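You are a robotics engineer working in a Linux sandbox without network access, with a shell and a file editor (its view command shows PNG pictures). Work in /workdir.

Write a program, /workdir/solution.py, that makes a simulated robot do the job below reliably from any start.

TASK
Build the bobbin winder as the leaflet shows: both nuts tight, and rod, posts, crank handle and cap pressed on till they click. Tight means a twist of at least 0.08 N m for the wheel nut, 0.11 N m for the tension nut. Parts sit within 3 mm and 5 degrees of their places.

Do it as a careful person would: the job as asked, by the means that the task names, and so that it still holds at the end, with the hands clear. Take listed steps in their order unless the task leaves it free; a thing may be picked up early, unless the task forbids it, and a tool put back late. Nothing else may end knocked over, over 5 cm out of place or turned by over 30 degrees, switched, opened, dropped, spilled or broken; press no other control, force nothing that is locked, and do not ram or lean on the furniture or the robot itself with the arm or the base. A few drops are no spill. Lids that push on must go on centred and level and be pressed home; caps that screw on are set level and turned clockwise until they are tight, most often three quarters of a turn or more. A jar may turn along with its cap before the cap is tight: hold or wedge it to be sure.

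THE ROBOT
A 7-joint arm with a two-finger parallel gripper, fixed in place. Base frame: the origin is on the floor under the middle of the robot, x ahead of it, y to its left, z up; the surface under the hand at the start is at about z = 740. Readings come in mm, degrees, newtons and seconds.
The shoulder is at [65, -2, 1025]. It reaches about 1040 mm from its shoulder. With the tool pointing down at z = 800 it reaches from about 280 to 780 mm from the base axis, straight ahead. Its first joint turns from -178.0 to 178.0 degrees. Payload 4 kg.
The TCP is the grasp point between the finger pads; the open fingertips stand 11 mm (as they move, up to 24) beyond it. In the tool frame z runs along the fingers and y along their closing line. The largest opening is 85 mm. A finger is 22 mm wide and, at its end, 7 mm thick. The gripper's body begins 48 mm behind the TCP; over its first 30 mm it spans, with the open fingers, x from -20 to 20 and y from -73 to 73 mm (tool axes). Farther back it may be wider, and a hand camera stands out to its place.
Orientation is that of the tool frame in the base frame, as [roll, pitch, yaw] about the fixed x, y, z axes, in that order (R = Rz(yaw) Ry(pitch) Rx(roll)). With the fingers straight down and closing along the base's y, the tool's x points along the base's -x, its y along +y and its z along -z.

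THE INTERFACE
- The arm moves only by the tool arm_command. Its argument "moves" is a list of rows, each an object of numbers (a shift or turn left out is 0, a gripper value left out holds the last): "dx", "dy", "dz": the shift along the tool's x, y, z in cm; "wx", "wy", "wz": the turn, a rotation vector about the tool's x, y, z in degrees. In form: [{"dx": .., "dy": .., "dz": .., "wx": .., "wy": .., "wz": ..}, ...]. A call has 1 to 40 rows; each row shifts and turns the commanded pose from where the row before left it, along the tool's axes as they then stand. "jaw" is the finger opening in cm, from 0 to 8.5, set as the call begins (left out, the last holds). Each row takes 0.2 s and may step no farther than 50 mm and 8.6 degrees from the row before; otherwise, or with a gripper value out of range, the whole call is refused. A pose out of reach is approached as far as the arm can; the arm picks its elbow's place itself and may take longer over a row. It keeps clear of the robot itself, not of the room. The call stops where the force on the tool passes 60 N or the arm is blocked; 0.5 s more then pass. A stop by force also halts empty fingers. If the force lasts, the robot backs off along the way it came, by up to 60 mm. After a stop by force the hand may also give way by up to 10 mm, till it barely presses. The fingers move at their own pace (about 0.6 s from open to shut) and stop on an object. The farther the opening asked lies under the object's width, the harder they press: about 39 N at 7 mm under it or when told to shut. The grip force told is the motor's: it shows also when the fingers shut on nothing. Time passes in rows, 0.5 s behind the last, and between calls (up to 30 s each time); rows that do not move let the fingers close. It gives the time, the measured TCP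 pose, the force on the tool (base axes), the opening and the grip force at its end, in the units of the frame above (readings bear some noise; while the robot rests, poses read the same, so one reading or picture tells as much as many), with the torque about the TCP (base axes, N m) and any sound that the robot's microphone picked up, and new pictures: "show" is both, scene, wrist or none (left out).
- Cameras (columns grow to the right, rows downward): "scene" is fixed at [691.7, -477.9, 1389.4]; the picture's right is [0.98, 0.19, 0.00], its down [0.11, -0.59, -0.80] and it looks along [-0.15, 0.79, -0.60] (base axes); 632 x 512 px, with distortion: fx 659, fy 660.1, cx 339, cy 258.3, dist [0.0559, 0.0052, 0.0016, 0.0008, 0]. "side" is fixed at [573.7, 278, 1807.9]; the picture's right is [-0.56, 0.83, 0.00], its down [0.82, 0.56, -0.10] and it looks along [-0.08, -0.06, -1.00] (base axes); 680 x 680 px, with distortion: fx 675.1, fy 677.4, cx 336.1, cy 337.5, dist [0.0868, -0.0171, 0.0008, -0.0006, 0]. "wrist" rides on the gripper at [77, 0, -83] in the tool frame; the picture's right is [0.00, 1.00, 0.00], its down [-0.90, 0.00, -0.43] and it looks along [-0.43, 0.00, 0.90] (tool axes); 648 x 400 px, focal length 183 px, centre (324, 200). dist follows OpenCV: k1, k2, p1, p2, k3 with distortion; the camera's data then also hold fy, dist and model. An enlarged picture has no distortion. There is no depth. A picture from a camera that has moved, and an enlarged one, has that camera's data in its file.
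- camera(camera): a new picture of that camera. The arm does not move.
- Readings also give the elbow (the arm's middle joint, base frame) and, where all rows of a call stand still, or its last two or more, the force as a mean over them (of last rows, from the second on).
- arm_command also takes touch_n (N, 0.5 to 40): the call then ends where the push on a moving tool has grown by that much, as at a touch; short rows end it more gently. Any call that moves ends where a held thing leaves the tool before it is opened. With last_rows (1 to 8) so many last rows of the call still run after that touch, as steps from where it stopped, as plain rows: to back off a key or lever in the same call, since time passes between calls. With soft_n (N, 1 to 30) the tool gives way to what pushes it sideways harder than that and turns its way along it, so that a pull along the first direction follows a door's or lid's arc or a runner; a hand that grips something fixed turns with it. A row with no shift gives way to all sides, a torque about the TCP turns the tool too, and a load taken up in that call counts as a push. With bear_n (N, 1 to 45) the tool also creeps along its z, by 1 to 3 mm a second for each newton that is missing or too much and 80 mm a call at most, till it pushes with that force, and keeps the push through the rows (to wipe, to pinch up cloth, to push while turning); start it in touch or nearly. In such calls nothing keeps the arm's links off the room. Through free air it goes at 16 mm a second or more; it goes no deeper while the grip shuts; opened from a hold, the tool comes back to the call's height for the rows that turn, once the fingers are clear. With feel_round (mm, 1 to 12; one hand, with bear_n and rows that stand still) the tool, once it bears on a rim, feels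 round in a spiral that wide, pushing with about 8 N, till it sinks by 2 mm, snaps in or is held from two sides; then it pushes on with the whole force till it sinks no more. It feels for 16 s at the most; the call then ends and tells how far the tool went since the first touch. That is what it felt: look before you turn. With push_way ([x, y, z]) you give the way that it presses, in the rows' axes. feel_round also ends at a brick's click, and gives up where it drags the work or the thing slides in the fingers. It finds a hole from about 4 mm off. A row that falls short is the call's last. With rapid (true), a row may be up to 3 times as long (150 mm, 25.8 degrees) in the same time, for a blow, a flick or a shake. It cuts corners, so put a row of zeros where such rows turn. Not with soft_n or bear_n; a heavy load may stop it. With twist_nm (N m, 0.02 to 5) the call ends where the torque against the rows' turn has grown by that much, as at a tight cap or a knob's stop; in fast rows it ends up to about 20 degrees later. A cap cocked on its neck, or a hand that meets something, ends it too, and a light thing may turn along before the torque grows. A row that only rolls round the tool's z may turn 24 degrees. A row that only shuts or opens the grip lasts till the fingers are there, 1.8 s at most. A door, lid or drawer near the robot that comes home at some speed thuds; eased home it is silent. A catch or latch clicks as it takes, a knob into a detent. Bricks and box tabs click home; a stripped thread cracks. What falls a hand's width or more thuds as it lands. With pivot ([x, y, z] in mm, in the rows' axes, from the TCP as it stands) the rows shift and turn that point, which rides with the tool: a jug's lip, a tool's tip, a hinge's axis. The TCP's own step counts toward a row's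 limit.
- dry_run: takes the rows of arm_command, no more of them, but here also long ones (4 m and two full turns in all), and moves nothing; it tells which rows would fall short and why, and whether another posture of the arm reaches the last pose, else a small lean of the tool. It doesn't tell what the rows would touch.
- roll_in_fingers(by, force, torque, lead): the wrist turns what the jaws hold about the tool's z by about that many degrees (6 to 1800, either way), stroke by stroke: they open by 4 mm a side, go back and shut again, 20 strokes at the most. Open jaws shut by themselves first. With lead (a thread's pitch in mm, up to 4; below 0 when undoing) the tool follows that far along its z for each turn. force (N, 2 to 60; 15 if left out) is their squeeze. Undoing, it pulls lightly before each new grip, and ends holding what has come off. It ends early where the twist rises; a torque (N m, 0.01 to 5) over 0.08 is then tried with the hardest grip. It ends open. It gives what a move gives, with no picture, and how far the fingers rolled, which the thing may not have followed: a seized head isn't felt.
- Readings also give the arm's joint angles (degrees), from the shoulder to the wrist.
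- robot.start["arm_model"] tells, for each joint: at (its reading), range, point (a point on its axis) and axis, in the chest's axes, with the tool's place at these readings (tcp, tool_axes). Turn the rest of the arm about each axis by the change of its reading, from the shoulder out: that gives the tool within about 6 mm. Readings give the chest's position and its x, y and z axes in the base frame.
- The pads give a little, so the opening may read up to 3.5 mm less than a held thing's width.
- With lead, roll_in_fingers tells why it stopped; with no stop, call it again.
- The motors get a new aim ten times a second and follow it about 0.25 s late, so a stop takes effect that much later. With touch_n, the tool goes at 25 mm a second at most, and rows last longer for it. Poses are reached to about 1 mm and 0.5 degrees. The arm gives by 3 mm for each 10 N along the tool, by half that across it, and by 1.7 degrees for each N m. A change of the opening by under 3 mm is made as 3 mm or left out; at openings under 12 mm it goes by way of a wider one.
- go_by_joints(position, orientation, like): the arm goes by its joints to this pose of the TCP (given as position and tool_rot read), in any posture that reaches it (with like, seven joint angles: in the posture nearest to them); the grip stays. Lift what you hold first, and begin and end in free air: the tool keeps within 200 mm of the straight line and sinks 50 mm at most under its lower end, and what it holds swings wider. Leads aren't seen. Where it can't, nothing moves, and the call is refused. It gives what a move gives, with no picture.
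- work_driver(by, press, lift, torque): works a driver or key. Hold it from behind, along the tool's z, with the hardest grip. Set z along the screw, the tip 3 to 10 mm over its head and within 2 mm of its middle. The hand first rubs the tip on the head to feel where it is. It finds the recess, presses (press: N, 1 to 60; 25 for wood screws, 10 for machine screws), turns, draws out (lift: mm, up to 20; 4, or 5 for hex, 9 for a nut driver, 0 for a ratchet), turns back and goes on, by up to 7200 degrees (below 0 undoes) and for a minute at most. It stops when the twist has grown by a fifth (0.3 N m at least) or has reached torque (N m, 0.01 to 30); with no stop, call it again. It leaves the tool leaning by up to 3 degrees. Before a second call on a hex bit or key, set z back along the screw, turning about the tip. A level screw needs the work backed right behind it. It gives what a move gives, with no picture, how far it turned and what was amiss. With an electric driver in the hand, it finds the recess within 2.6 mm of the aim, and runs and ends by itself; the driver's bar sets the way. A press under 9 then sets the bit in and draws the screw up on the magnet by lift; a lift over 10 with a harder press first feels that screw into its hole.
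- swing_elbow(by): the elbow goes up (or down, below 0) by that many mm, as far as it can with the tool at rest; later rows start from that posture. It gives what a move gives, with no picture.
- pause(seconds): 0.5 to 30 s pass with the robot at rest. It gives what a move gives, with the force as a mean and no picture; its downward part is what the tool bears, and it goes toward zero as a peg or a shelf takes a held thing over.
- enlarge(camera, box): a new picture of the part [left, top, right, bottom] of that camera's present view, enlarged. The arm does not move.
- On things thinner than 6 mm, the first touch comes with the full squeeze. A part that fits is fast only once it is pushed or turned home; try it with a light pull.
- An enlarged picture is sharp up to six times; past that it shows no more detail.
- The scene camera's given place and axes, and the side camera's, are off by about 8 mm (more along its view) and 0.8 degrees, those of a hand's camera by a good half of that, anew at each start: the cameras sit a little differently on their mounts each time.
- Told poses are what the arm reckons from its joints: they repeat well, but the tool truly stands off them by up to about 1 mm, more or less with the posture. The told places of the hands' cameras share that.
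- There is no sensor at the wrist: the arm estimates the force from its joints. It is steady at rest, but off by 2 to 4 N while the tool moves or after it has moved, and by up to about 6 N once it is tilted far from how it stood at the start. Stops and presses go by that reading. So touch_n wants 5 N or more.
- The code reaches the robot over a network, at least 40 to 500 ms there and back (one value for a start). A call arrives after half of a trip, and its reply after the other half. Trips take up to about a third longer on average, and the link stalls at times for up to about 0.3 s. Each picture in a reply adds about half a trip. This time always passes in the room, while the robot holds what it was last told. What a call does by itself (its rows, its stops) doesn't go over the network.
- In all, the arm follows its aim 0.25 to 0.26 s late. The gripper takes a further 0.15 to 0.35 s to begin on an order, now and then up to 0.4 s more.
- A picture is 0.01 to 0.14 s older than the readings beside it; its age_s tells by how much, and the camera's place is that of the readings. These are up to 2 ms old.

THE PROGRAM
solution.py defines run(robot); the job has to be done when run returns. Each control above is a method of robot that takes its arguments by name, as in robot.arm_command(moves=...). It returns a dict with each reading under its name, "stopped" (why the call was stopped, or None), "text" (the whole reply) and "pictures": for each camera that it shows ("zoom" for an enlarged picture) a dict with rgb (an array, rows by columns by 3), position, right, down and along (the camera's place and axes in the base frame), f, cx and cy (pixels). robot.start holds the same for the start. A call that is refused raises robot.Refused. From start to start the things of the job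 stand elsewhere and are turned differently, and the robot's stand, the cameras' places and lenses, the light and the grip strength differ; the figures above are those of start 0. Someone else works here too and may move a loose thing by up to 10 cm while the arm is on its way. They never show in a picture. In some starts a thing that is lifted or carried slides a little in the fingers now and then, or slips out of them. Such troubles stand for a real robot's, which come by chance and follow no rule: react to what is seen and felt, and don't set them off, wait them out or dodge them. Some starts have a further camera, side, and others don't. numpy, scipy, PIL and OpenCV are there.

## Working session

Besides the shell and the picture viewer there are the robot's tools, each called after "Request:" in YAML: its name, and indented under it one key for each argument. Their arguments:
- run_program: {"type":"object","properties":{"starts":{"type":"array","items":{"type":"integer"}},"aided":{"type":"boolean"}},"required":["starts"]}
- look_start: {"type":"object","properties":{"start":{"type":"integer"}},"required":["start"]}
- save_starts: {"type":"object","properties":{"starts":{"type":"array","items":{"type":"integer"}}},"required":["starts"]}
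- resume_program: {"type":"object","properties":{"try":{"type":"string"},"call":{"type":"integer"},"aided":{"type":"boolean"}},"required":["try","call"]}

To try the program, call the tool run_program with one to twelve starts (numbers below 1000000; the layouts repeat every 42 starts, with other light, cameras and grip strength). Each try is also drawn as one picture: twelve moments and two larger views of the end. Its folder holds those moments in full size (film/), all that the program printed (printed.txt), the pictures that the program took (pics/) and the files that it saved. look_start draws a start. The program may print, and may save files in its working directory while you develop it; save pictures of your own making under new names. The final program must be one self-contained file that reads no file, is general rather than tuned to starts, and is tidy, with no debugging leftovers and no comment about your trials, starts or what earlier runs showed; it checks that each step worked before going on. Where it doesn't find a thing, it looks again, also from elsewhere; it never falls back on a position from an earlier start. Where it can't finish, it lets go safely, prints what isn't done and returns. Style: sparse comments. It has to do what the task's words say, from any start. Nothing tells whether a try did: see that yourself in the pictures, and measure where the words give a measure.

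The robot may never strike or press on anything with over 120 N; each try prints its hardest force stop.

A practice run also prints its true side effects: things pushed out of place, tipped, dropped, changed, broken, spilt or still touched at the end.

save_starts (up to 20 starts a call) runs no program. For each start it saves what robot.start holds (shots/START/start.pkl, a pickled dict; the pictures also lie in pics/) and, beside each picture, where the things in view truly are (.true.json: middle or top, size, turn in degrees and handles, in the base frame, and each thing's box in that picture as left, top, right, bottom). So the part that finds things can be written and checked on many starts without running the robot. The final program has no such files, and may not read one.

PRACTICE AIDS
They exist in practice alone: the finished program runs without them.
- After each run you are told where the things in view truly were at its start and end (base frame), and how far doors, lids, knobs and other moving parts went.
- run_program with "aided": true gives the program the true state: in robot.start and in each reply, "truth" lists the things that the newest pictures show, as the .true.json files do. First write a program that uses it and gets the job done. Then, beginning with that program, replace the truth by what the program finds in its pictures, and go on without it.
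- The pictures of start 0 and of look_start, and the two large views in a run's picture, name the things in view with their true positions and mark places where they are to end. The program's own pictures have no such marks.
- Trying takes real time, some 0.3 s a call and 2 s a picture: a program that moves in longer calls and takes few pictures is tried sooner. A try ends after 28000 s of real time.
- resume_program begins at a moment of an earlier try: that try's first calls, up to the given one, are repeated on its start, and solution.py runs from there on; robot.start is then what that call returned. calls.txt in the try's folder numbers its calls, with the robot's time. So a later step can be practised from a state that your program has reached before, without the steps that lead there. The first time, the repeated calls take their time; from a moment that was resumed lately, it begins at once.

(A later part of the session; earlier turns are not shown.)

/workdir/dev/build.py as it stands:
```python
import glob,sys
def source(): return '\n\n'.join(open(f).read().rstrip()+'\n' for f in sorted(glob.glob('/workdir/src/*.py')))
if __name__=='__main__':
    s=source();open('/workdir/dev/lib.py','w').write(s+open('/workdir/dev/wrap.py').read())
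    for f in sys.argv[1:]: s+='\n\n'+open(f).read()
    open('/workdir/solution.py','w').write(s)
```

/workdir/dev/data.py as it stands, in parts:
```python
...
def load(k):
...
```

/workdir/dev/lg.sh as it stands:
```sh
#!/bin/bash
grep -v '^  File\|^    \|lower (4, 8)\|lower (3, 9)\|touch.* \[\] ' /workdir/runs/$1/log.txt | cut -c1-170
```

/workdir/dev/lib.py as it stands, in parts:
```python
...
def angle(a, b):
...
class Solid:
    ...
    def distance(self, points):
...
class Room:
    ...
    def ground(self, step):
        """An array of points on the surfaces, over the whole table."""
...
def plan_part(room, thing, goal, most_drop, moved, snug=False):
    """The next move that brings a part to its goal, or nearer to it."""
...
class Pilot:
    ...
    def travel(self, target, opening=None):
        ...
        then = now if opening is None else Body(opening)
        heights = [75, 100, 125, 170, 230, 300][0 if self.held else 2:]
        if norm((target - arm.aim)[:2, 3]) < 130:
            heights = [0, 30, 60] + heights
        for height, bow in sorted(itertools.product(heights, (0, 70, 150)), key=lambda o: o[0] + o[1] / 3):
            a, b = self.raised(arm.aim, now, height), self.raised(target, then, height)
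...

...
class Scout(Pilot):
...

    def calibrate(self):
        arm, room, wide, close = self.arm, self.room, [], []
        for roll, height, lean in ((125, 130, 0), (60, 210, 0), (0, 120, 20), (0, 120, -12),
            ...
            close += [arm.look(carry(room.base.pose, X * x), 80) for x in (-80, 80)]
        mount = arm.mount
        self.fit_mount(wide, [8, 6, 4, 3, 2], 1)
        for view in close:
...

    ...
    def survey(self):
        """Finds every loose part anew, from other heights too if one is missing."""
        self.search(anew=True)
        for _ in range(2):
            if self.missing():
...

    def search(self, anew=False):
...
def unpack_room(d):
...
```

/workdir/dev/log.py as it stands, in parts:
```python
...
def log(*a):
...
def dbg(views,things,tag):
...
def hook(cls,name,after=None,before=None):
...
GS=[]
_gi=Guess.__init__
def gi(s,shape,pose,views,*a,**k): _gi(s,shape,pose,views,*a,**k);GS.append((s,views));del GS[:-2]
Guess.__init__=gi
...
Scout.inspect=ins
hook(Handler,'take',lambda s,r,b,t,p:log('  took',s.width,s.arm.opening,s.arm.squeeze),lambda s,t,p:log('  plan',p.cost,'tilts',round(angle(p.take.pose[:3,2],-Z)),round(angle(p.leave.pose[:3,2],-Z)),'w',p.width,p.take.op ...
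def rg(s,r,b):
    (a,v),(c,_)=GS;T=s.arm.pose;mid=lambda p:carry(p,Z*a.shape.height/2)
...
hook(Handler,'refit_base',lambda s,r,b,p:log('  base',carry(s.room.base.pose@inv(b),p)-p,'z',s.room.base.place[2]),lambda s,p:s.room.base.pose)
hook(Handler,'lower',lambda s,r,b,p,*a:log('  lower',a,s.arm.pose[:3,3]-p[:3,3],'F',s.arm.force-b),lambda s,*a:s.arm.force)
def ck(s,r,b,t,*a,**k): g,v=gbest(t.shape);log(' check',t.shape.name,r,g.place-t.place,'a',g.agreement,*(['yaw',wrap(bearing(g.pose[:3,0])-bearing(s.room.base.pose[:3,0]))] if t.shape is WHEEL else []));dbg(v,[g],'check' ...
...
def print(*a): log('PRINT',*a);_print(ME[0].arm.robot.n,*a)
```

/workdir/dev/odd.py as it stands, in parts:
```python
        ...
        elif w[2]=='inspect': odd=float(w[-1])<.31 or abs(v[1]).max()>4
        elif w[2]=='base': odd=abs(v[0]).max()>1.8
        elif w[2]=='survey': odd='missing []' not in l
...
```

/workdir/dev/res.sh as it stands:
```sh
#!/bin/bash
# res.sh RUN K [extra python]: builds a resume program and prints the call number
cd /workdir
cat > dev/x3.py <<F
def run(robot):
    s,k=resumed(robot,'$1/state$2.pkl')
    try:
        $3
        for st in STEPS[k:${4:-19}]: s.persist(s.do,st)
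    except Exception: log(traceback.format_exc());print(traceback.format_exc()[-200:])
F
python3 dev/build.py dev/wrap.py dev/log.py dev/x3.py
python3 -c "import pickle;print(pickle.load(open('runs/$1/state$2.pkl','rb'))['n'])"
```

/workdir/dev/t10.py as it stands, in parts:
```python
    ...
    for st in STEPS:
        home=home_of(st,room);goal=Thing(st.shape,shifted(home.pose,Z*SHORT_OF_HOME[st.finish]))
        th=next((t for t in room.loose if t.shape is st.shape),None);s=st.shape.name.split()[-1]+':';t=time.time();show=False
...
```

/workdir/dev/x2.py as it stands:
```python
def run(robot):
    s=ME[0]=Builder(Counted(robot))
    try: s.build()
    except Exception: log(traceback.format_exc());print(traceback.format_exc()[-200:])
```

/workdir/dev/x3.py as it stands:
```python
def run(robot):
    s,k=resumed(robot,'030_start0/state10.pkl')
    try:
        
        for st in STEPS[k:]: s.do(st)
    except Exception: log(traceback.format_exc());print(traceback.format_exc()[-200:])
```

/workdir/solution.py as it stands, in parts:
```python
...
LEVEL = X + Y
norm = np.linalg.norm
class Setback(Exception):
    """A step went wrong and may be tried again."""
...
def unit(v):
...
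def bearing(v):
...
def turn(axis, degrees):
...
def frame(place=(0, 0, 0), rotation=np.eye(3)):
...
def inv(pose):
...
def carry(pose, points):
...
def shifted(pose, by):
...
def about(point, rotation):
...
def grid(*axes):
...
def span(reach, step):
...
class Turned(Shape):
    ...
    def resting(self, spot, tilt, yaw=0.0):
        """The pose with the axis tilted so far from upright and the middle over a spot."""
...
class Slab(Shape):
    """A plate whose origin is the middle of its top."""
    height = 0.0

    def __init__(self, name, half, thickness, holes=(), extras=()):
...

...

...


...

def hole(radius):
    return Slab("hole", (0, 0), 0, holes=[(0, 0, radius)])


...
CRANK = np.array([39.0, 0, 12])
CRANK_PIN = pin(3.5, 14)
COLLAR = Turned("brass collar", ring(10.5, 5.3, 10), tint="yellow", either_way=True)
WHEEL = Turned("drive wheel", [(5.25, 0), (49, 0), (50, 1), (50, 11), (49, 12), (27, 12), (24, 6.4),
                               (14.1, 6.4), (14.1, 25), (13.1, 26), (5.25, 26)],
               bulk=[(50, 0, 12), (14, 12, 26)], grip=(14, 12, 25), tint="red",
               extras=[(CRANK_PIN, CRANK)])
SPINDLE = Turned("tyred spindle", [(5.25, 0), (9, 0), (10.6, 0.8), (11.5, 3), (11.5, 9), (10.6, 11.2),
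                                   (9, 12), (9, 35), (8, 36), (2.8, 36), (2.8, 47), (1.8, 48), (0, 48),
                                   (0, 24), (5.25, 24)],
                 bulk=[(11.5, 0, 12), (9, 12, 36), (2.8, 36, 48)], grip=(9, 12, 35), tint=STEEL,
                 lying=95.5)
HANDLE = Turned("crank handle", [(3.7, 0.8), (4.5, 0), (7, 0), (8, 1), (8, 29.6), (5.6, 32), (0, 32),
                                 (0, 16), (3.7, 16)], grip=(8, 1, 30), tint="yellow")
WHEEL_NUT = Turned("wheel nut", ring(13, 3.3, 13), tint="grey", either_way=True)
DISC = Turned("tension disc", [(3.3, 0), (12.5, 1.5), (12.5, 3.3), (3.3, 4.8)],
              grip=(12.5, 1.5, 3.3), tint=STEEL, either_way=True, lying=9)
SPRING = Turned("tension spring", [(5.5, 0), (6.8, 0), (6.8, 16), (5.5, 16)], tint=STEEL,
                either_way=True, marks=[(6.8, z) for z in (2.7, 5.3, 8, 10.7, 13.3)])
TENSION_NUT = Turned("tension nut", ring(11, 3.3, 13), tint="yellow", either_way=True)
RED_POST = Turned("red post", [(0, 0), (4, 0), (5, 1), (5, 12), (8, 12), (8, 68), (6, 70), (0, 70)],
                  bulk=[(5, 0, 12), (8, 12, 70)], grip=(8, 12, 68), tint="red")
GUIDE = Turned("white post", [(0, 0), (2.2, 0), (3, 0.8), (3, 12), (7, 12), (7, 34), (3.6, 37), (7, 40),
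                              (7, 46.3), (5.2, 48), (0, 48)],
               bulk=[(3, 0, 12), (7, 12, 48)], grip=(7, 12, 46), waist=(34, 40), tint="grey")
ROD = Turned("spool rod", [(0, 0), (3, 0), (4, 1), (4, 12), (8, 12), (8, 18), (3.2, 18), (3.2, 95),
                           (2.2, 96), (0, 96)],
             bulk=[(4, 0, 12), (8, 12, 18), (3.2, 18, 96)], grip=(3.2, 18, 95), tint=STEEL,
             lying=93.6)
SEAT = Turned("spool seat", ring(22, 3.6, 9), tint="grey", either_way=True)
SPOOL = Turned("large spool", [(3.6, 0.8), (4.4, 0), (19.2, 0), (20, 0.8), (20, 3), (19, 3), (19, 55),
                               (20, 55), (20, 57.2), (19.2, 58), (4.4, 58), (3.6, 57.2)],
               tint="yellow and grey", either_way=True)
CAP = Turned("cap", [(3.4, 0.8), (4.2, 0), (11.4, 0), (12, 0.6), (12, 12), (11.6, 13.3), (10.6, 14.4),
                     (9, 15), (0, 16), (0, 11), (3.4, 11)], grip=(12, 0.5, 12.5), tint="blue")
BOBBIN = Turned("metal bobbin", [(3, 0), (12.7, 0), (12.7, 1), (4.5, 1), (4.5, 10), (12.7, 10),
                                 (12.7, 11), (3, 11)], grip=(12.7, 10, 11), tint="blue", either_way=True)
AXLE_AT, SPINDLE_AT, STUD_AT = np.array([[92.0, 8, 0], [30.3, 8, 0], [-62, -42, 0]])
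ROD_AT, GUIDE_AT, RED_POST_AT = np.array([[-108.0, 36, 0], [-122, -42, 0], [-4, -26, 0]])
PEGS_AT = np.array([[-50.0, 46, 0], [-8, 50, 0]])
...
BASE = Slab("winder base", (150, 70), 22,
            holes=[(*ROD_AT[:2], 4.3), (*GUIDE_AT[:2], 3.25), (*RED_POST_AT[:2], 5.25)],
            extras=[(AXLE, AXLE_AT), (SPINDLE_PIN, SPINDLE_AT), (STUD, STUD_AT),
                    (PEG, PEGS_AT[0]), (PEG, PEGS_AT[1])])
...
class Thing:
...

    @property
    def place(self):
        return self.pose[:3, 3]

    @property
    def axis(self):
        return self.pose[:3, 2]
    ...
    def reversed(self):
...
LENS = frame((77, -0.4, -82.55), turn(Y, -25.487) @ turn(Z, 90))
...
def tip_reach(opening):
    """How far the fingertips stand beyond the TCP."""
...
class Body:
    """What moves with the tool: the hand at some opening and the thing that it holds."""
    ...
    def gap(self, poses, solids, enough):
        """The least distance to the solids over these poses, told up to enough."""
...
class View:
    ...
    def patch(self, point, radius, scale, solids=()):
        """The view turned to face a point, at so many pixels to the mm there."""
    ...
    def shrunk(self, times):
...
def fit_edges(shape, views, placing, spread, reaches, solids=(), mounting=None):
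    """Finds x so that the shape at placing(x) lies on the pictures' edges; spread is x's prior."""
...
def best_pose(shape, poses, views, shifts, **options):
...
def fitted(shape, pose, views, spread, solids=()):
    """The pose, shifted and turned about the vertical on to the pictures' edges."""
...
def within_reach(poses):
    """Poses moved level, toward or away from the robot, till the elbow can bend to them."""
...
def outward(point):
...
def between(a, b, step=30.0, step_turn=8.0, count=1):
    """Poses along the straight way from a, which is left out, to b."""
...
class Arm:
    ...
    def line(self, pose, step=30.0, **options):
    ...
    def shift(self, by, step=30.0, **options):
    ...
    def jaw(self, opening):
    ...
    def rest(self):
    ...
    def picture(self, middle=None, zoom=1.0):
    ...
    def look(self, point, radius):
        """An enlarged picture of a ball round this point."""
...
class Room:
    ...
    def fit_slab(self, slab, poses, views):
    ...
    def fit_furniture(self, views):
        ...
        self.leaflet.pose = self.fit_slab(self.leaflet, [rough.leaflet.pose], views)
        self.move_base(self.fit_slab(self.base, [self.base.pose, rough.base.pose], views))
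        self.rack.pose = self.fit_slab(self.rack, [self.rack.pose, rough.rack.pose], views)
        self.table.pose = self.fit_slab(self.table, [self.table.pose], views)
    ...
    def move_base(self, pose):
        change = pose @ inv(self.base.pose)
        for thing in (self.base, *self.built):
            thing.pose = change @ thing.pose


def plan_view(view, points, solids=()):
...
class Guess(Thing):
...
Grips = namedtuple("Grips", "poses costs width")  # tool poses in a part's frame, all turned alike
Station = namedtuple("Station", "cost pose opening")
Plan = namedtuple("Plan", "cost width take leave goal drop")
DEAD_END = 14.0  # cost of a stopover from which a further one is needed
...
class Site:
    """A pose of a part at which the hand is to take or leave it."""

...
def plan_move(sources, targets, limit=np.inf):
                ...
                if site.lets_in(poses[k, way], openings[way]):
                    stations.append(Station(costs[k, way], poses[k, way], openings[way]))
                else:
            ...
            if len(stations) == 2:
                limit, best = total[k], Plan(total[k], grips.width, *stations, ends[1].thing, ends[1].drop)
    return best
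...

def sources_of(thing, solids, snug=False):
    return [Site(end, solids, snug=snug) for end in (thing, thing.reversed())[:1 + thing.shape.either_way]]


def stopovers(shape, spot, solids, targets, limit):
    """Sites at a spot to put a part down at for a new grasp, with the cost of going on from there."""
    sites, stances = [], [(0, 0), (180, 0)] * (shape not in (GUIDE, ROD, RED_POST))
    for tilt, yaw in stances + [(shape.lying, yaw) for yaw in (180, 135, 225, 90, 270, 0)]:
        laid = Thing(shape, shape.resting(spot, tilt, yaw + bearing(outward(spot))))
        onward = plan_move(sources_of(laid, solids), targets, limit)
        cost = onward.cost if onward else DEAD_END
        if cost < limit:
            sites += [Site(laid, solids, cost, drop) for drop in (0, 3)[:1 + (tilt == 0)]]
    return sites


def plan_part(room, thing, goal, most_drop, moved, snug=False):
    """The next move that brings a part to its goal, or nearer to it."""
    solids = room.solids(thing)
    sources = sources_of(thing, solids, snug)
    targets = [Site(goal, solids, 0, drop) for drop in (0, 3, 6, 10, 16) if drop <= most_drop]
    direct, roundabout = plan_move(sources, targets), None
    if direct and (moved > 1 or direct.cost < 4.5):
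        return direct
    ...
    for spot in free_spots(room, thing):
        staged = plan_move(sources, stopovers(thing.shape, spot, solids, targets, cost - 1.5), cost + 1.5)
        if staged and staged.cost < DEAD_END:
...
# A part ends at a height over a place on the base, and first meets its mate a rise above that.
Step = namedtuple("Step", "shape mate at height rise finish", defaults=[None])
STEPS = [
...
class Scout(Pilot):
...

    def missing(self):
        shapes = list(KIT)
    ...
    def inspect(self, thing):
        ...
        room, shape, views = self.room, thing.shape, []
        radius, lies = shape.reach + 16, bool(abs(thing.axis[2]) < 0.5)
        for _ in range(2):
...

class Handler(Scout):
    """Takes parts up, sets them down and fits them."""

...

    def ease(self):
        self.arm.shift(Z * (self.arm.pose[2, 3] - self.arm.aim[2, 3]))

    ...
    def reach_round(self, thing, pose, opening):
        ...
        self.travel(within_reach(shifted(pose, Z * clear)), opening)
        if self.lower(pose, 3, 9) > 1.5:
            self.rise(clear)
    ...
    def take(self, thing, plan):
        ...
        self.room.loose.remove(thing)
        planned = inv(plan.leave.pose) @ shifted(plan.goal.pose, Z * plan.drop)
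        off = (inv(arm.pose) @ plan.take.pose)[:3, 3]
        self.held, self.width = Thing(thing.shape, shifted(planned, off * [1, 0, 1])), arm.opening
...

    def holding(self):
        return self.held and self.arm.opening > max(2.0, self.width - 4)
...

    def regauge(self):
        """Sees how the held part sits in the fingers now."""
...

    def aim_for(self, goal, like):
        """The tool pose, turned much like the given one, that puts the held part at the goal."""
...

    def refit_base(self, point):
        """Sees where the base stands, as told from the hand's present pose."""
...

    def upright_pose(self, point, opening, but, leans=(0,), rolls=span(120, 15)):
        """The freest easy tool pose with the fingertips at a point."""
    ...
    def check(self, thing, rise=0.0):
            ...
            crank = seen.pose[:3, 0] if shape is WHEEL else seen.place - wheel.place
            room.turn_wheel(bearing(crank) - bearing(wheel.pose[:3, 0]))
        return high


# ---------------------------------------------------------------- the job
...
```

```bash
cd /workdir && cp -r src /tmp/src_032 && python3 - <<'E'
import re
def sub(f,a,b,n=1):
    p='/workdir/src/'+f;s=open(p).read();assert s.count(a)>=1,(f,a);open(p,'w').write(s.replace(a,b) if n==0 else s.replace(a,b,n))
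def cut(f,start,end,new):
    p='/workdir/src/'+f;s=open(p).read();i=s.index(start);j=s.index(end,i) if end else len(s);open(p,'w').write(s[:i]+new+s[j:])
open('/workdir/dev/ed.py','w').write('''import glob
def path(f): return glob.glob('/workdir/src/%s*'%f)[0] if f[0].isdigit() else '/workdir/dev/'+f
def sub(f,a,b):
    p=path(f);s=open(p).read();assert s.count(a)==1,(f,a,s.count(a));open(p,'w').write(s.replace(a,b))
def cut(f,start,end,new):
    p=path(f);s=open(p).read();i=s.index(start);j=s.index(end,i) if end else len(s);open(p,'w').write(s[:i]+new+s[j:])
''')
E
cd dev && python3 - <<'E'
from ed import *
# drop the mate experiment
cut('20','def hole(radius)','STEEL =','')
sub('20','''    """A plate whose origin is the middle of its top."""
    height = 0.0
''','''    """A plate whose origin is the middle of its top."""
''')
sub('20',', either_way=True, lying=9)',', either_way=True)')
cut('68','Step = namedtuple','SHORT_OF_HOME','''Step = namedtuple("Step", "shape at height rise finish", defaults=[None])
STEPS = [
    Step(COLLAR, AXLE_AT, 0, 48.5),
    Step(COLLAR, SPINDLE_AT, 0, 29.6),
    Step(WHEEL, AXLE_AT, 10, 38.5),
    Step(SPINDLE, SPINDLE_AT, 10, 19.6),
    Step(WHEEL_NUT, AXLE_AT, 37.5, 11, "screw"),
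    Step(HANDLE, CRANK * LEVEL, CRANK[2], 14, "press"),
    Step(DISC, STUD_AT, 7.5, 39.1),
    Step(DISC, STUD_AT, 12.5, 34.1),
    Step(SPRING, STUD_AT, 17.3, 29.3),
    Step(TENSION_NUT, STUD_AT, 33.5, 13.1, "screw"),
    Step(GUIDE, GUIDE_AT, -12, 12, "press"),
    Step(RED_POST, RED_POST_AT, -12, 12, "press"),
    Step(ROD, ROD_AT, -12, 12, "press"),
    Step(SEAT, ROD_AT, 6, 78),
    Step(SPOOL, ROD_AT, 15, 69),
    Step(CAP, ROD_AT, 73, 11, "press"),
    Step(BOBBIN, PEGS_AT[0], 0, 12),
    Step(BOBBIN, PEGS_AT[1], 0, 12),
    Step(BOBBIN, SPINDLE_AT, 46, 12)]
''')
sub('60','''        self.move_base(self.fit_slab(self.base, [self.base.pose, rough.base.pose], views))
''','''        self.move_base(self.fit_slab(self.base, [self.base.pose, rough.base.pose], views))
''')
sub('60','''        change = pose @ inv(self.base.pose)
        for thing in (self.base, *self.built):
            thing.pose = change @ thing.pose
''','''        change = pose @ inv(self.base.pose)
        if np.abs(carry(pose - self.base.pose, BASE.corners)).max() > 0.7:
            for thing in (self.base, *self.built):
                thing.pose = change @ thing.pose
''')
# planner: flat things
sub('65','Plan = namedtuple("Plan", "cost width take leave goal drop")','Plan = namedtuple("Plan", "cost width take leave goal")')
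sub('65','Station = namedtuple("Station", "cost pose opening")','Station = namedtuple("Station", "pose opening drop")')
sub('65','Station(costs[k, way], poses[k, way], openings[way])','Station(poses[k, way], openings[way], site.drop)')
sub('65','Plan(total[k], grips.width, *stations, ends[1].thing, ends[1].drop)','Plan(total[k], grips.width, *stations, ends[1].thing)')
sub('65','''    """A pose of a part at which the hand is to take or leave it."""''','''    """A pose of a part, at or a drop above which the hand is to take or leave it."""''')
cut('65','def sources_of','def plan_part','''def sources_of(thing, solids, snug=False):
    drops = (3.5, 4.5, 6) if snug and thing.shape is DISC else (0,)
    return [Site(end, solids, 0, drop, snug) for drop in drops
            for end in (thing, thing.reversed())[:1 + thing.shape.either_way]]


def stopovers(thing, spot, solids, targets, limit):
    """Sites at a spot to put a part down at for a new grasp, with the cost of going on from there."""
    shape, sites, stances = thing.shape, [], []
    if shape not in (GUIDE, ROD, RED_POST):
        stances += [(0, 0), (180, 0)]
    if thing.lies or not shape.either_way:
        stances += [(shape.lying, yaw) for yaw in (180, 135, 225, 90, 270, 0)]
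    for tilt, yaw in stances:
        laid = Thing(shape, shape.resting(spot, tilt, yaw + bearing(outward(spot))))
        onward = plan_move(sources_of(laid, solids, shape is DISC), targets, limit)
        cost = onward.cost if onward else DEAD_END
        if cost < limit:
            sites += [Site(laid, solids, cost, drop) for drop in (0, 3, 6)[:3 if tilt == 0 else 1]]
    return sites


''')
sub('65','stopovers(thing.shape, spot,','stopovers(thing, spot,')
sub('20','''    @property
    def top(self):''','''    @property
    def lies(self):
        return bool(abs(self.axis[2]) < 0.5)

    @property
    def top(self):''')
sub('75','shape.reach + 16, bool(abs(thing.axis[2]) < 0.5)','shape.reach + 16, thing.lies')
sub('75','''    def missing(self):''','''    def refit_base(self):
        room = self.room
        marks = carry(room.base.pose, grid(span(165, 33), span(85, 34), [0]))
        views = [view.shrunk(2) for view in self.panoramas(marks, 5, 280)]
        room.move_base(room.fit_slab(room.base, [room.base.pose], views))

    def glance_at_base(self):
        room, views = self.room, [self.arm.picture()]
        solids = room.solids(room.table, room.base) + self.held.shape.solids(self.arm.pose @ self.held.pose)
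        if agreement(BASE, fitted(BASE, room.base.pose, views, [1, 1, 0.03, 0.5], solids), views, solids) < 0.2:
            raise Setback("the base is not where it was")

    def missing(self):''')
cut('80','class Handler','    """Takes parts up','''PECKS = sorted(grid(span(4.4, 1.1), span(2.2, 1.1), [0]), key=lambda p: norm((p + 0.1 * X) * [1, 2.2, 0]))


class Handler(Scout):
''')
cut('80','        if self.lower(pose, 3, 9) > 1.5:','    def holding','''        if self.lower(pose, 3, 9) > 1.5 and self.arm.stopped:
            self.rise(clear)
            raise Setback(f"the fingers met something beside the {thing.shape.name}")
        self.arm.shift(Z * (pose - self.arm.pose)[2, 3])

    def take(self, thing, plan):
        arm, (pose, opening, drop) = self.arm, plan.take
        self.reach_round(thing, pose, opening)
        if drop:
            self.lower(shifted(pose, -drop * Z), 1, 6)
            self.ease(0.4 + tip_reach(plan.width) - tip_reach(opening))
        arm.jaw(0)
        if not -4 < arm.opening - plan.width < 1.5:
            found = arm.opening
            arm.jaw(opening)
            self.rise(thing.shape.height + 20)
            raise Setback(f"the fingers shut to {found:.1f} mm in place of the {thing.shape.name}")
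        self.room.loose.remove(thing)
        planned = inv(plan.leave.pose) @ shifted(plan.goal.pose, Z * plan.leave.drop)
        off = (inv(arm.pose) @ shifted(pose, -drop * Z))[:3, 3]
        self.held, self.width = Thing(thing.shape, shifted(planned, off * [1, 0, 1])), arm.opening
        self.taken_at = arm.pose
        self.first_fit = self.gauge([(0.1, 0, 0), (3.5, 0, 0)], 0.35)
        self.rise(25)

''')
sub('80','''    def ease(self):
        self.arm.shift(Z * (self.arm.pose[2, 3] - self.arm.aim[2, 3]))''','''    def ease(self, clear=0.0):
        self.arm.shift(Z * (self.arm.pose[2, 3] - self.arm.aim[2, 3] + clear))''')
cut('80','    def regauge','    def aim_for','''    def gauge(self, leeways, enough):
        """Sees how the held part sits, with more leeway across, along and in tilt till it fits."""
        arm, held, shape = self.arm, self.held, self.held.shape
        if not self.holding():
            raise Setback(f"the {shape.name} has slipped out")
        view = arm.look(carry(arm.pose, held.middle), shape.reach + 10)
        tool, pad, best = arm.pose, Z * (tip_reach(arm.opening) - 7), None
        coarse, fine = ([view.patch(carry(tool, held.middle), shape.reach + 14, scale)] for scale in (2, 5))
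        for across, along, tilt in leeways:
            poses = [tool @ about(pad, turn(Y, a)) @ held.pose for a in span(tilt, 4)]
            shifts = grid(span(across, 0.7), [0], span(along, 0.8)) @ tool[:3, :3].T
            rough = inv(tool) @ best_pose(shape, poses, coarse, shifts, step=2, exact=True)

            def placing(x):
                return tool @ frame(x[:3]) @ about(pad, turn(Y, x[3])) @ rough

            spread = [1 if across else 0.03, 0.5, 1 if along else 0.03, 2 if tilt else 0.3]
            seen = Guess(shape, placing(fit_edges(shape, fine, placing, spread, [6, 4, 3, 2])), fine)
            if not best or seen.score > best.score + 0.15 * abs(best.score) + 8:
                best = seen
            if best.agreement > enough:
                break
        held.pose = inv(tool) @ best.pose
        return best.agreement

    def regauge(self):
        self.gauge([(0, 0.1, 0), (0, 10, 0), (8, 10, 0), (8, 10, 24)], 0.75 * self.first_fit)

    def gauge_by_touch(self, early):
        """Sets right the held part's distance from the camera, if it touched far too early or late."""
        sight = unit(self.held.middle - LENS[:3, 3])
        slope = self.arm.pose[2, :3] @ sight
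        telling = 1.5 < abs(early) < 8 and abs(slope) > 0.35
        if telling:
            self.held.pose = shifted(self.held.pose, -early / slope * sight)
        return telling

''')
sub('80','Z * plan.drop)\n        self.lower(shifted(pose, -0.7','Z * plan.leave.drop)\n        self.lower(shifted(pose, -0.7')
cut('80','    def refit_base','    def upright_pose','''    def least_height(self, pose, heights, opening):
        """The first of these heights over a pose at which the hand has room to let go."""
        solids, bodies = self.room.solids(), [Body(self.arm.opening), Body(opening)]
        for height in heights:
            if all(body.gap(shifted(pose, Z * height), solids, 0.3) >= 0.3 for body in bodies):
                return height
        raise Setback(f"the {self.held.shape.name} sits too deep in the fingers")

    def insert(self, step, plan):
        """Lowers the held part on to its pin or into its hole, trying round about if it meets the rim."""
        arm, (like, opening, drop), short = self.arm, plan.leave, SHORT_OF_HOME[step.finish]
        depth, misses = 16 if step.at is AXLE_AT else 8.5, 0
        self.travel(within_reach(shifted(like, Z * (step.rise - short - drop + 16))))
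        self.glance_at_base()
        for _ in range(18):
            self.regauge()
            pose = self.aim_for(home_of(step, self.room), like)
            end = self.least_height(pose, np.arange(short + drop, step.rise - 3, 0.5), opening)
            pose = shifted(pose, turn(Z, bearing(like[:3, 0])) @ PECKS[misses])
            self.lower(shifted(pose, Z * (step.rise + 3)), 4, 8)
            if not arm.stopped:
                arm.rest()
                arm.aim = between(arm.aim, arm.pose, count=2)[0]
            push = 0 if end > short else 2.5 if step.finish else 0.7
            high = self.lower(shifted(pose, Z * (end - push)), 1.2, 7) + end - push
            if high < max(end + 2.2, step.rise - depth) and high < step.rise - 2.2:
                break
            arm.line(shifted(pose, Z * (max(high, step.rise) + 5)), 5)
            misses = 0 if self.gauge_by_touch(high - step.rise + 0.4) else misses + 1
        else:
            raise Setback(f"the {step.shape.name} would not go on")
        if high > end + 2:
            self.lower(shifted(pose, Z * end), 1.2, 12)
        self.ease()
        self.let_go(opening)

''')
sub('80','''            room.turn_wheel(bearing(crank) - bearing(wheel.pose[:3, 0]))
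''','''            room.turn_wheel(bearing(crank) - bearing(wheel.pose[:3, 0]))
        if shape is not SPRING and norm((seen.place - thing.place) * LEVEL) > 1.4:
            self.refit_base()
''')
# log hooks
cut('log.py','def rg(s','hook(Handler,\'lower\'','''def rg(s,r,b,*a):
    T=s.arm.pose;sh=s.held.shape;mid=lambda p:carry(p,Z*sh.height/2);G=[g for g,v in GS if v is GS[-1][1]];v=GS[-1][1]
    f=lambda g:'%s %.1fdeg s%d a%.2f%s'%(mid(inv(T)@g.pose)-mid(b),np.degrees(np.cross(b[:3,2],(inv(T)@g.pose)[:3,2])[1]),g.score,g.agreement,' SLID'*int(g is not G[0] and norm(T@s.held.pose-g.pose)<1e-3))
    log('  held',' | '.join(map(f,G)));dbg(v,[Thing(sh,T@s.held.pose)],'held');HELD[s.arm.robot.n]=(sh.name,b,s.held.pose,s.arm.opening,s.first_fit);pickle.dump(HELD,open('held.pkl','wb'))
HELD={}
hook(Handler,'gauge',rg,lambda s,*a:s.held.pose)
hook(Handler,'gauge_by_touch',lambda s,r,b,e:log('  bytouch',e,r))
hook(Scout,'refit_base',lambda s,r,b:log('  refit'))
_mb=Room.move_base
def mb(s,p): log('  base',carry(p-s.base.pose,AXLE_AT),carry(p-s.base.pose,ROD_AT));_mb(s,p)
Room.move_base=mb
_ag=agreement;AG=[0]
def agreement(*a): AG[0]=_ag(*a);return AG[0]
hook(Scout,'glance_at_base',lambda s,r,b:log('  glance',AG[0]))
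''')
sub('log.py','del GS[:-2]','del GS[:-6]')
sub('log.py',"'drop',p.drop,","'drop',p.take.drop,p.leave.drop,")
sub('odd.py',"elif w[2]=='base': odd=abs(v[0]).max()>1.8","elif w[2]=='base': odd=abs(np.array(v)).max()>.5\n        elif w[2]=='glance': odd=float(w[3])<.3\n        elif w[2]=='bytouch': odd='True' in l")
E
cd /workdir && python3 dev/build.py && python3 -m pyflakes solution.py; cat dev/t10.py; ls runs/032_start1/state07*
```

```text
from data import *
for k in map(int,sys.argv[1:]):
    room=unpack_room(pickle.load(open(f'/tmp/found{k}.pkl','rb')));out=[];t0=time.time()
    for st in STEPS:
        home=home_of(st,room);goal=Thing(st.shape,shifted(home.pose,Z*SHORT_OF_HOME[st.finish]))
        th=next((t for t in room.loose if t.shape is st.shape),None);s=st.shape.name.split()[-1]+':';t=time.time();show=False
        for n in range(4 if th else 0):
            p=plan_part(room,th,goal,(st.rise-SHORT_OF_HOME[st.finish])/3,n)
            if not p: s+=' NONE';show=True;break
            s+=' %.1f(%d>%d%s%s)'%(p.cost,angle(p.take.pose[:3,2],-Z).round(),angle(p.leave.pose[:3,2],-Z).round(),' d%d'%p.drop if p.drop else '',' end' if p.width!=2*st.shape.grip[0] else '');show|=p.cost>2.2
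            if p.goal is goal: break
            th.pose=p.goal.pose;s+='@%d'%angle(th.axis,Z).round()
        if th: room.loose.remove(th)
        room.built.append(home)
        if show or time.time()-t>4: out.append(s+' %.0fs'%(time.time()-t))
    print(k,'%.0fs'%(time.time()-t0),' | '.join(out),flush=True)
runs/032_start1/state07.pkl
runs/032_start1/state07_1123.pkl
runs/032_start1/state07_1235.pkl
runs/032_start1/state07_748.pkl
runs/032_start1/state07_890.pkl
runs/032_start1/state07_998.pkl
python3.13: No module named pyflakes
```

```bash
cd /workdir/dev && python3 - <<'E'
from ed import *
sub('80','''        if self.lower(pose, 3, 9) > 1.5 and self.arm.stopped:
''','''        high = self.lower(pose, 3, 9)
        if high > 1.5 and self.arm.stopped:
''')
sub('80','''        self.arm.shift(Z * (pose - self.arm.pose)[2, 3])
''','''        if abs(high) > 0.9 and not self.arm.stopped:
            self.arm.shift(-high * Z)
''')
sub('70','''        heights = [75, 100, 125, 170, 230, 300][0 if self.held else 2:]
        if norm((target - arm.aim)[:2, 3]) < 130:
            heights = [0, 30, 60] + heights
''','''        heights = [0, 40, 70, 100, 125, 170, 230, 300]
        if norm((target - arm.aim)[:2, 3]) > 130:
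            heights = heights[1 if self.held else 4:]
''')
sub('t10.py',"%p.drop if p.drop","%p.leave.drop if p.leave.drop")
E
cd .. && python3 dev/build.py && cd dev && cat > t15.py <<'E'
from data import *
room=unpack_room(pickle.load(open('/workdir/runs/032_start1/state07_748.pkl','rb'))['room'])
st=STEPS[7];goal=home_of(st,room);th=next(t for t in room.loose if t.shape is DISC)
print(carry(inv(room.base.pose),th.middle),th.axis)
rng=np.random.default_rng(0);G=room.ground(7).reshape(-1,3)
for i in range(25):
    t=time.time();p=plan_part(room,th,goal,11,0)
    print(round(norm(th.middle[:2])),th.middle[2].round(),p and '%.1f %d>%d d%.1f %.1f o%.1f %s'%(p.cost,angle(p.take.pose[:3,2],-Z).round(),angle(p.leave.pose[:3,2],-Z).round(),p.take.drop,p.leave.drop,p.take.opening,p.goal is goal),'%.0fs'%(time.time()-t),end=' | ')
    while True:
        th.pose=DISC.resting(G[rng.integers(len(G))],0)
        if min(s.distance(carry(th.pose,DISC.skin(3))+.5*Z).min() for s in room.solids(th))>0 and room.table.inset(th.middle)>15: break
E
OMP_NUM_THREADS=1 python3 t15.py
```

```text
[-30.47  -0.35   2.7 ] [0. 0. 1.]
459 764.0 3.3 0>0 d3.5 3.0 o28.5 True 10s | 893 742.0 6.3 45>45 d6.0 6.0 o28.5 True 13s | 369 742.0 3.9 12>12 d4.5 3.0 o28.5 True 9s | 641 742.0 3.2 0>0 d3.5 3.0 o28.5 True 10s | 873 742.0 5.6 31>31 d6.0 6.0 o28.5 True 15s | 404 758.0 3.9 12>12 d4.5 3.0 o28.5 True 10s | 413 758.0 3.8 0>0 d3.5 3.0 o28.5 True 10s | 614 742.0 3.2 0>0 d3.5 3.0 o28.5 True 9s | 683 742.0 3.2 0>0 d3.5 3.0 o28.5 True 9s | 529 764.0 None 25s | 726 742.0 3.9 12>12 d4.5 3.0 o28.5 True 9s | 505 742.0 3.2 0>0 d3.5 3.0 o28.5 True 9s | 589 742.0 3.2 0>0 d3.5 3.0 o28.5 True 9s | 580 742.0 3.2 0>0 d3.5 3.0 o28.5 True 9s | 774 742.0 5.1 24>24 d4.5 6.0 o28.5 True 15s | 431 742.0 3.4 0>0 d3.5 3.0 o28.5 True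 9s | 803 742.0 5.0 24>24 d4.5 6.0 o28.5 True 13s | 332 742.0 3.9 12>12 d4.5 3.0 o28.5 True 7s | 412 742.0 3.9 12>12 d4.5 3.0 o28.5 True 8s | 662 742.0 3.9 12>12 d4.5 3.0 o28.5 True 9s | 516 742.0 3.2 0>0 d3.5 3.0 o28.5 True 8s | 648 742.0 3.2 0>0 d3.5 3.0 o28.5 True 8s | 438 758.0 3.5 0>0 d3.5 3.0 o28.5 True 8s | 773 742.0 3.9 0>0 d3.5 3.0 o28.5 True 8s | 656 742.0 3.2 0>0 d3.5 3.0 o28.5 True 8s | 
```

```bash
cd /workdir && dev/res.sh 032_start1 07_748 "s.refit_base()" 9
```

```text
748
```

Request:
resume_program:
  try: "032_start1"
  call: 748
  aided: true

```text
start 1: the program ran to its end; ended at 1380 s after 109 calls; force stops 0; side effects: none; picture: runs/033_start1/film.png
truly, at the start (base frame, mm): winder base middle [251.0, -392.0, 775.0], turned -135.0 degrees; brass collar middle [186.0, -320.0, 745.0], turned -150.0 degrees; brass collar middle [141.0, -237.0, 745.0], turned 177.0 degrees; drive wheel middle [24.0, -547.0, 753.0], turned 173.0 degrees; tyred spindle middle [549.0, -346.0, 764.0], turned -12.0 degrees; tension disc middle [371.0, -109.0, 766.0], turned -135.0 degrees; tension disc middle [330.0, -150.0, 766.0], turned -135.0 degrees; tension spring middle [216.0, -215.0, 748.0], turned 164.0 degrees; spool seat middle [281.0, -556.0, 744.0], turned -74.0 degrees; large spool middle [154.0, -657.0, 769.0], turned -26.0 degrees; metal bobbin middle [380.0, -23.0, 745.0], turned -10.0 degrees; metal bobbin middle [194.0, -246.0, 745.0], turned -18.0 degrees; metal bobbin middle [659.0, -263.0, 745.0], turned 178.0 degrees; wheel nut middle [610.0, -320.0, 746.0], turned -83.0 degrees; crank handle middle [218.0, -783.0, 748.0], turned -137.0 degrees; tension nut middle [419.0, -416.0, 746.0], turned 109.0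 degrees
truly, at the end (base frame, mm): winder base middle [251.0, -392.0, 775.0], turned -135.0 degrees; brass collar middle [192.0, -463.0, 767.0], turned 172.0 degrees; brass collar middle [236.0, -419.0, 767.0], turned 113.0 degrees; drive wheel middle [192.0, -463.0, 785.0], turned -144.0 degrees; tyred spindle middle [235.0, -420.0, 796.0], turned -147.0 degrees; tension disc middle [265.0, -319.0, 777.0], turned -84.0 degrees; tension disc middle [265.0, -319.0, 772.0], turned 173.0 degrees; tension spring middle [265.0, -318.0, 788.0], turned 173.0 degrees; spool seat middle [281.0, -556.0, 744.0], turned -74.0 degrees; large spool middle [154.0, -657.0, 769.0], turned -26.0 degrees; metal bobbin middle [380.0, -23.0, 745.0], turned -10.0 degrees; metal bobbin middle [194.0, -246.0, 745.0], turned -18.0 degrees; metal bobbin middle [659.0, -263.0, 745.0], turned 178.0 degrees; wheel nut middle [192.0, -463.0, 806.0], turned 141.0 degrees; crank handle middle [161.0, -486.0, 800.0], turned -159.0 degrees; tension nut middle [419.0, -416.0, 746.0], turned 109.0 degrees
```

```bash
cd /workdir && dev/lg.sh 033_start1 | cut -c1-130
```

```text
794 1266   base [-0.09 -0.16 -0.  ] [ 0.54 -1.01 -0.  ]
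794 1266   refit
794 1266 STEP 7 tension disc cpu 2.86
800 1280  inspect tension disc [ 272. -371.  765.] moved [ 0.24 -0.37  0.25] tilt 0 a 0.63
800 1280   plan 3.26 tilts 0 0 w 25.00 28.50 36.00 drop 3.50 3 held [-2.   0.  24.5] q [-60.  37.  -0. 109.  -0.  33.  -7.] [-57. 
805 1299   lower (1, 6) [ 0.12 -0.66  1.86] F [-0.9  1.   4.1]
809 1303   held [ 0.64 -0.   -0.01] -0.1deg s44 a0.53
810 1306   took 23.20 23.20 32.60
814 1309   glance 0.61
815 1309   held [-0.   -0.02  0.06] -0.0deg s42 a0.51
818 1320   lower (1.2, 7) [-0.1  -0.42 -1.21] F [-0.4  1.8 -1.4]
827 1332  check tension disc 1.06 [-0.09 -0.04  1.06] a 0.60
827 1332 STEP 8 tension spring cpu 12.23
835 1344  inspect tension spring [ 216. -215.  747.] moved [-0.19 -1.02 -0.26] tilt 0 a 0.41
835 1344   plan 1.26 tilts 12 12 w 13.60 24.60 24.60 drop 0 0 held [ 4.74 -0.   27.52] q [-58.  35.  -0. 129.  -7.  28. -10.] [-60
840 1352   held [-0.26 -0.13  0.  ] -0.0deg s16 a0.28 | [-1.08 -0.1   0.  ] -0.1deg s23 a0.33
841 1354   took 13.20 13.20 33.00
844 1357   glance 0.56
845 1357   held [-0.    0.02 -0.15] -0.0deg s19 a0.30
848 1367   lower (1.2, 7) [-0.15  0.99  0.88] F [-0.7 -0.3  4.3]
857 1380  check tension spring -1.37 [-0.3   1.11 -1.37] a 0.46
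```

```bash
cd /workdir/dev && cat > t16.py <<'E'
from data import *
for fs in (['032_start1/state00','032_start1/state07','032_start1/state07_748','032_start1/state07_890','032_start1/state07_998','032_start1/state07_1123','033_start1/state07'],):
    P=[unpack_room(pickle.load(open('/workdir/runs/%s.pkl'%f,'rb'))['room']).base.pose for f in fs]
    for f,p in zip(fs,P): print(f,carry(p-P[0],AXLE_AT),carry(p-P[0],ROD_AT),bearing(p[:3,0]),p[:3,3])
E
python3 t16.py; ls ../runs/033_start1/ ../runs/033_start1/pics | head -20; grep -l . ../runs/033_start1/pics/*.true.json 2>/dev/null | head -3
```

```text
032_start1/state00 [0. 0. 0.] [0. 0. 0.] -135.16368025582707 [ 250.85 -392.62  761.92]
032_start1/state07 [-0.73  0.11 -0.26] [-0.54 -0.15 -0.26] -135.25407808868405 [ 250.23 -392.6   761.66]
032_start1/state07_748 [-0.35  0.5  -0.12] [-0.6   0.83 -0.12] -135.04745685078262 [ 250.36 -391.99  761.8 ]
032_start1/state07_890 [-0.1   0.01 -0.12] [-0.19  0.13 -0.12] -135.12071080407156 [ 250.7  -392.57  761.8 ]
032_start1/state07_998 [-0.15  0.11 -0.12] [-0.48  0.55 -0.12] -135.00807272727576 [ 250.51 -392.34  761.8 ]
032_start1/state07_1123 [ 0.07  0.1  -0.12] [-0.14  0.38 -0.12] -135.06319816640007 [ 250.8  -392.41  761.8 ]
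033_start1/state07 [-0.45  0.34 -0.12] [-0.06 -0.18 -0.12] -135.34613306805366 [ 250.63 -392.47  761.8 ]
../runs/033_start1/:
calls.txt
d0800_see.jpg
d0809_held.jpg
d0815_held.jpg
d0827_check.jpg
d0835_see.jpg
d0840_held.jpg
d0845_held.jpg
d0857_check.jpg
film
film.png
held.pkl
log.txt
pics
printed.txt
solution.py
state07.pkl
state08.pkl
survey794.pkl
```

```bash
cd /workdir/dev && python3 - <<'E'
from ed import *
sub('60','''        if np.abs(carry(pose - self.base.pose, BASE.corners)).max() > 0.7:
            for thing in (self.base, *self.built):
                thing.pose = change @ thing.pose
''','''        for thing in (self.base, *self.built):
            thing.pose = change @ thing.pose
''')
sub('60','''        self.move_base(self.fit_slab(self.base, [self.base.pose, rough.base.pose], views))
''','''        pose = self.fit_slab(self.base, [self.base.pose, rough.base.pose], views)
        if np.abs(carry(pose - self.base.pose, BASE.corners)).max() > 1.3:
            self.move_base(pose)
''')
cut('75','    def refit_base','    def glance_at_base','')
sub('75','''    def calibrate(self):
''','''    def base_views(self):
''')
sub('75','''        mount = arm.mount
''','''        return wide, close

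    def refit_base(self):
        room, (wide, close) = self.room, self.base_views()
        pose = room.fit_slab(room.base, [room.base.pose], wide)
        room.move_base(fitted(BASE, pose, close, [2, 2, 0.01, 1], room.solids(room.table, room.base)))

    def calibrate(self):
        arm, room, (wide, close) = self.arm, self.room, self.base_views()
        mount = arm.mount
''')
sub('75','''        self.search(anew=True)
''','''        before = self.room.base.pose
        self.search(anew=True)
        if self.room.base.pose is not before:
            self.refit_base()
''')
sub('80','(3.5, 0, 0)], 0.35)','(3.5, 0, 0)], 0.3)')
E
cd .. && python3 dev/build.py dev/wrap.py dev/log.py dev/x2.py && df -h /workdir | tail -1; du -sh runs
```

```text
/dev/vda        252G  4.7G   77G   6% /
3.2G	runs
```

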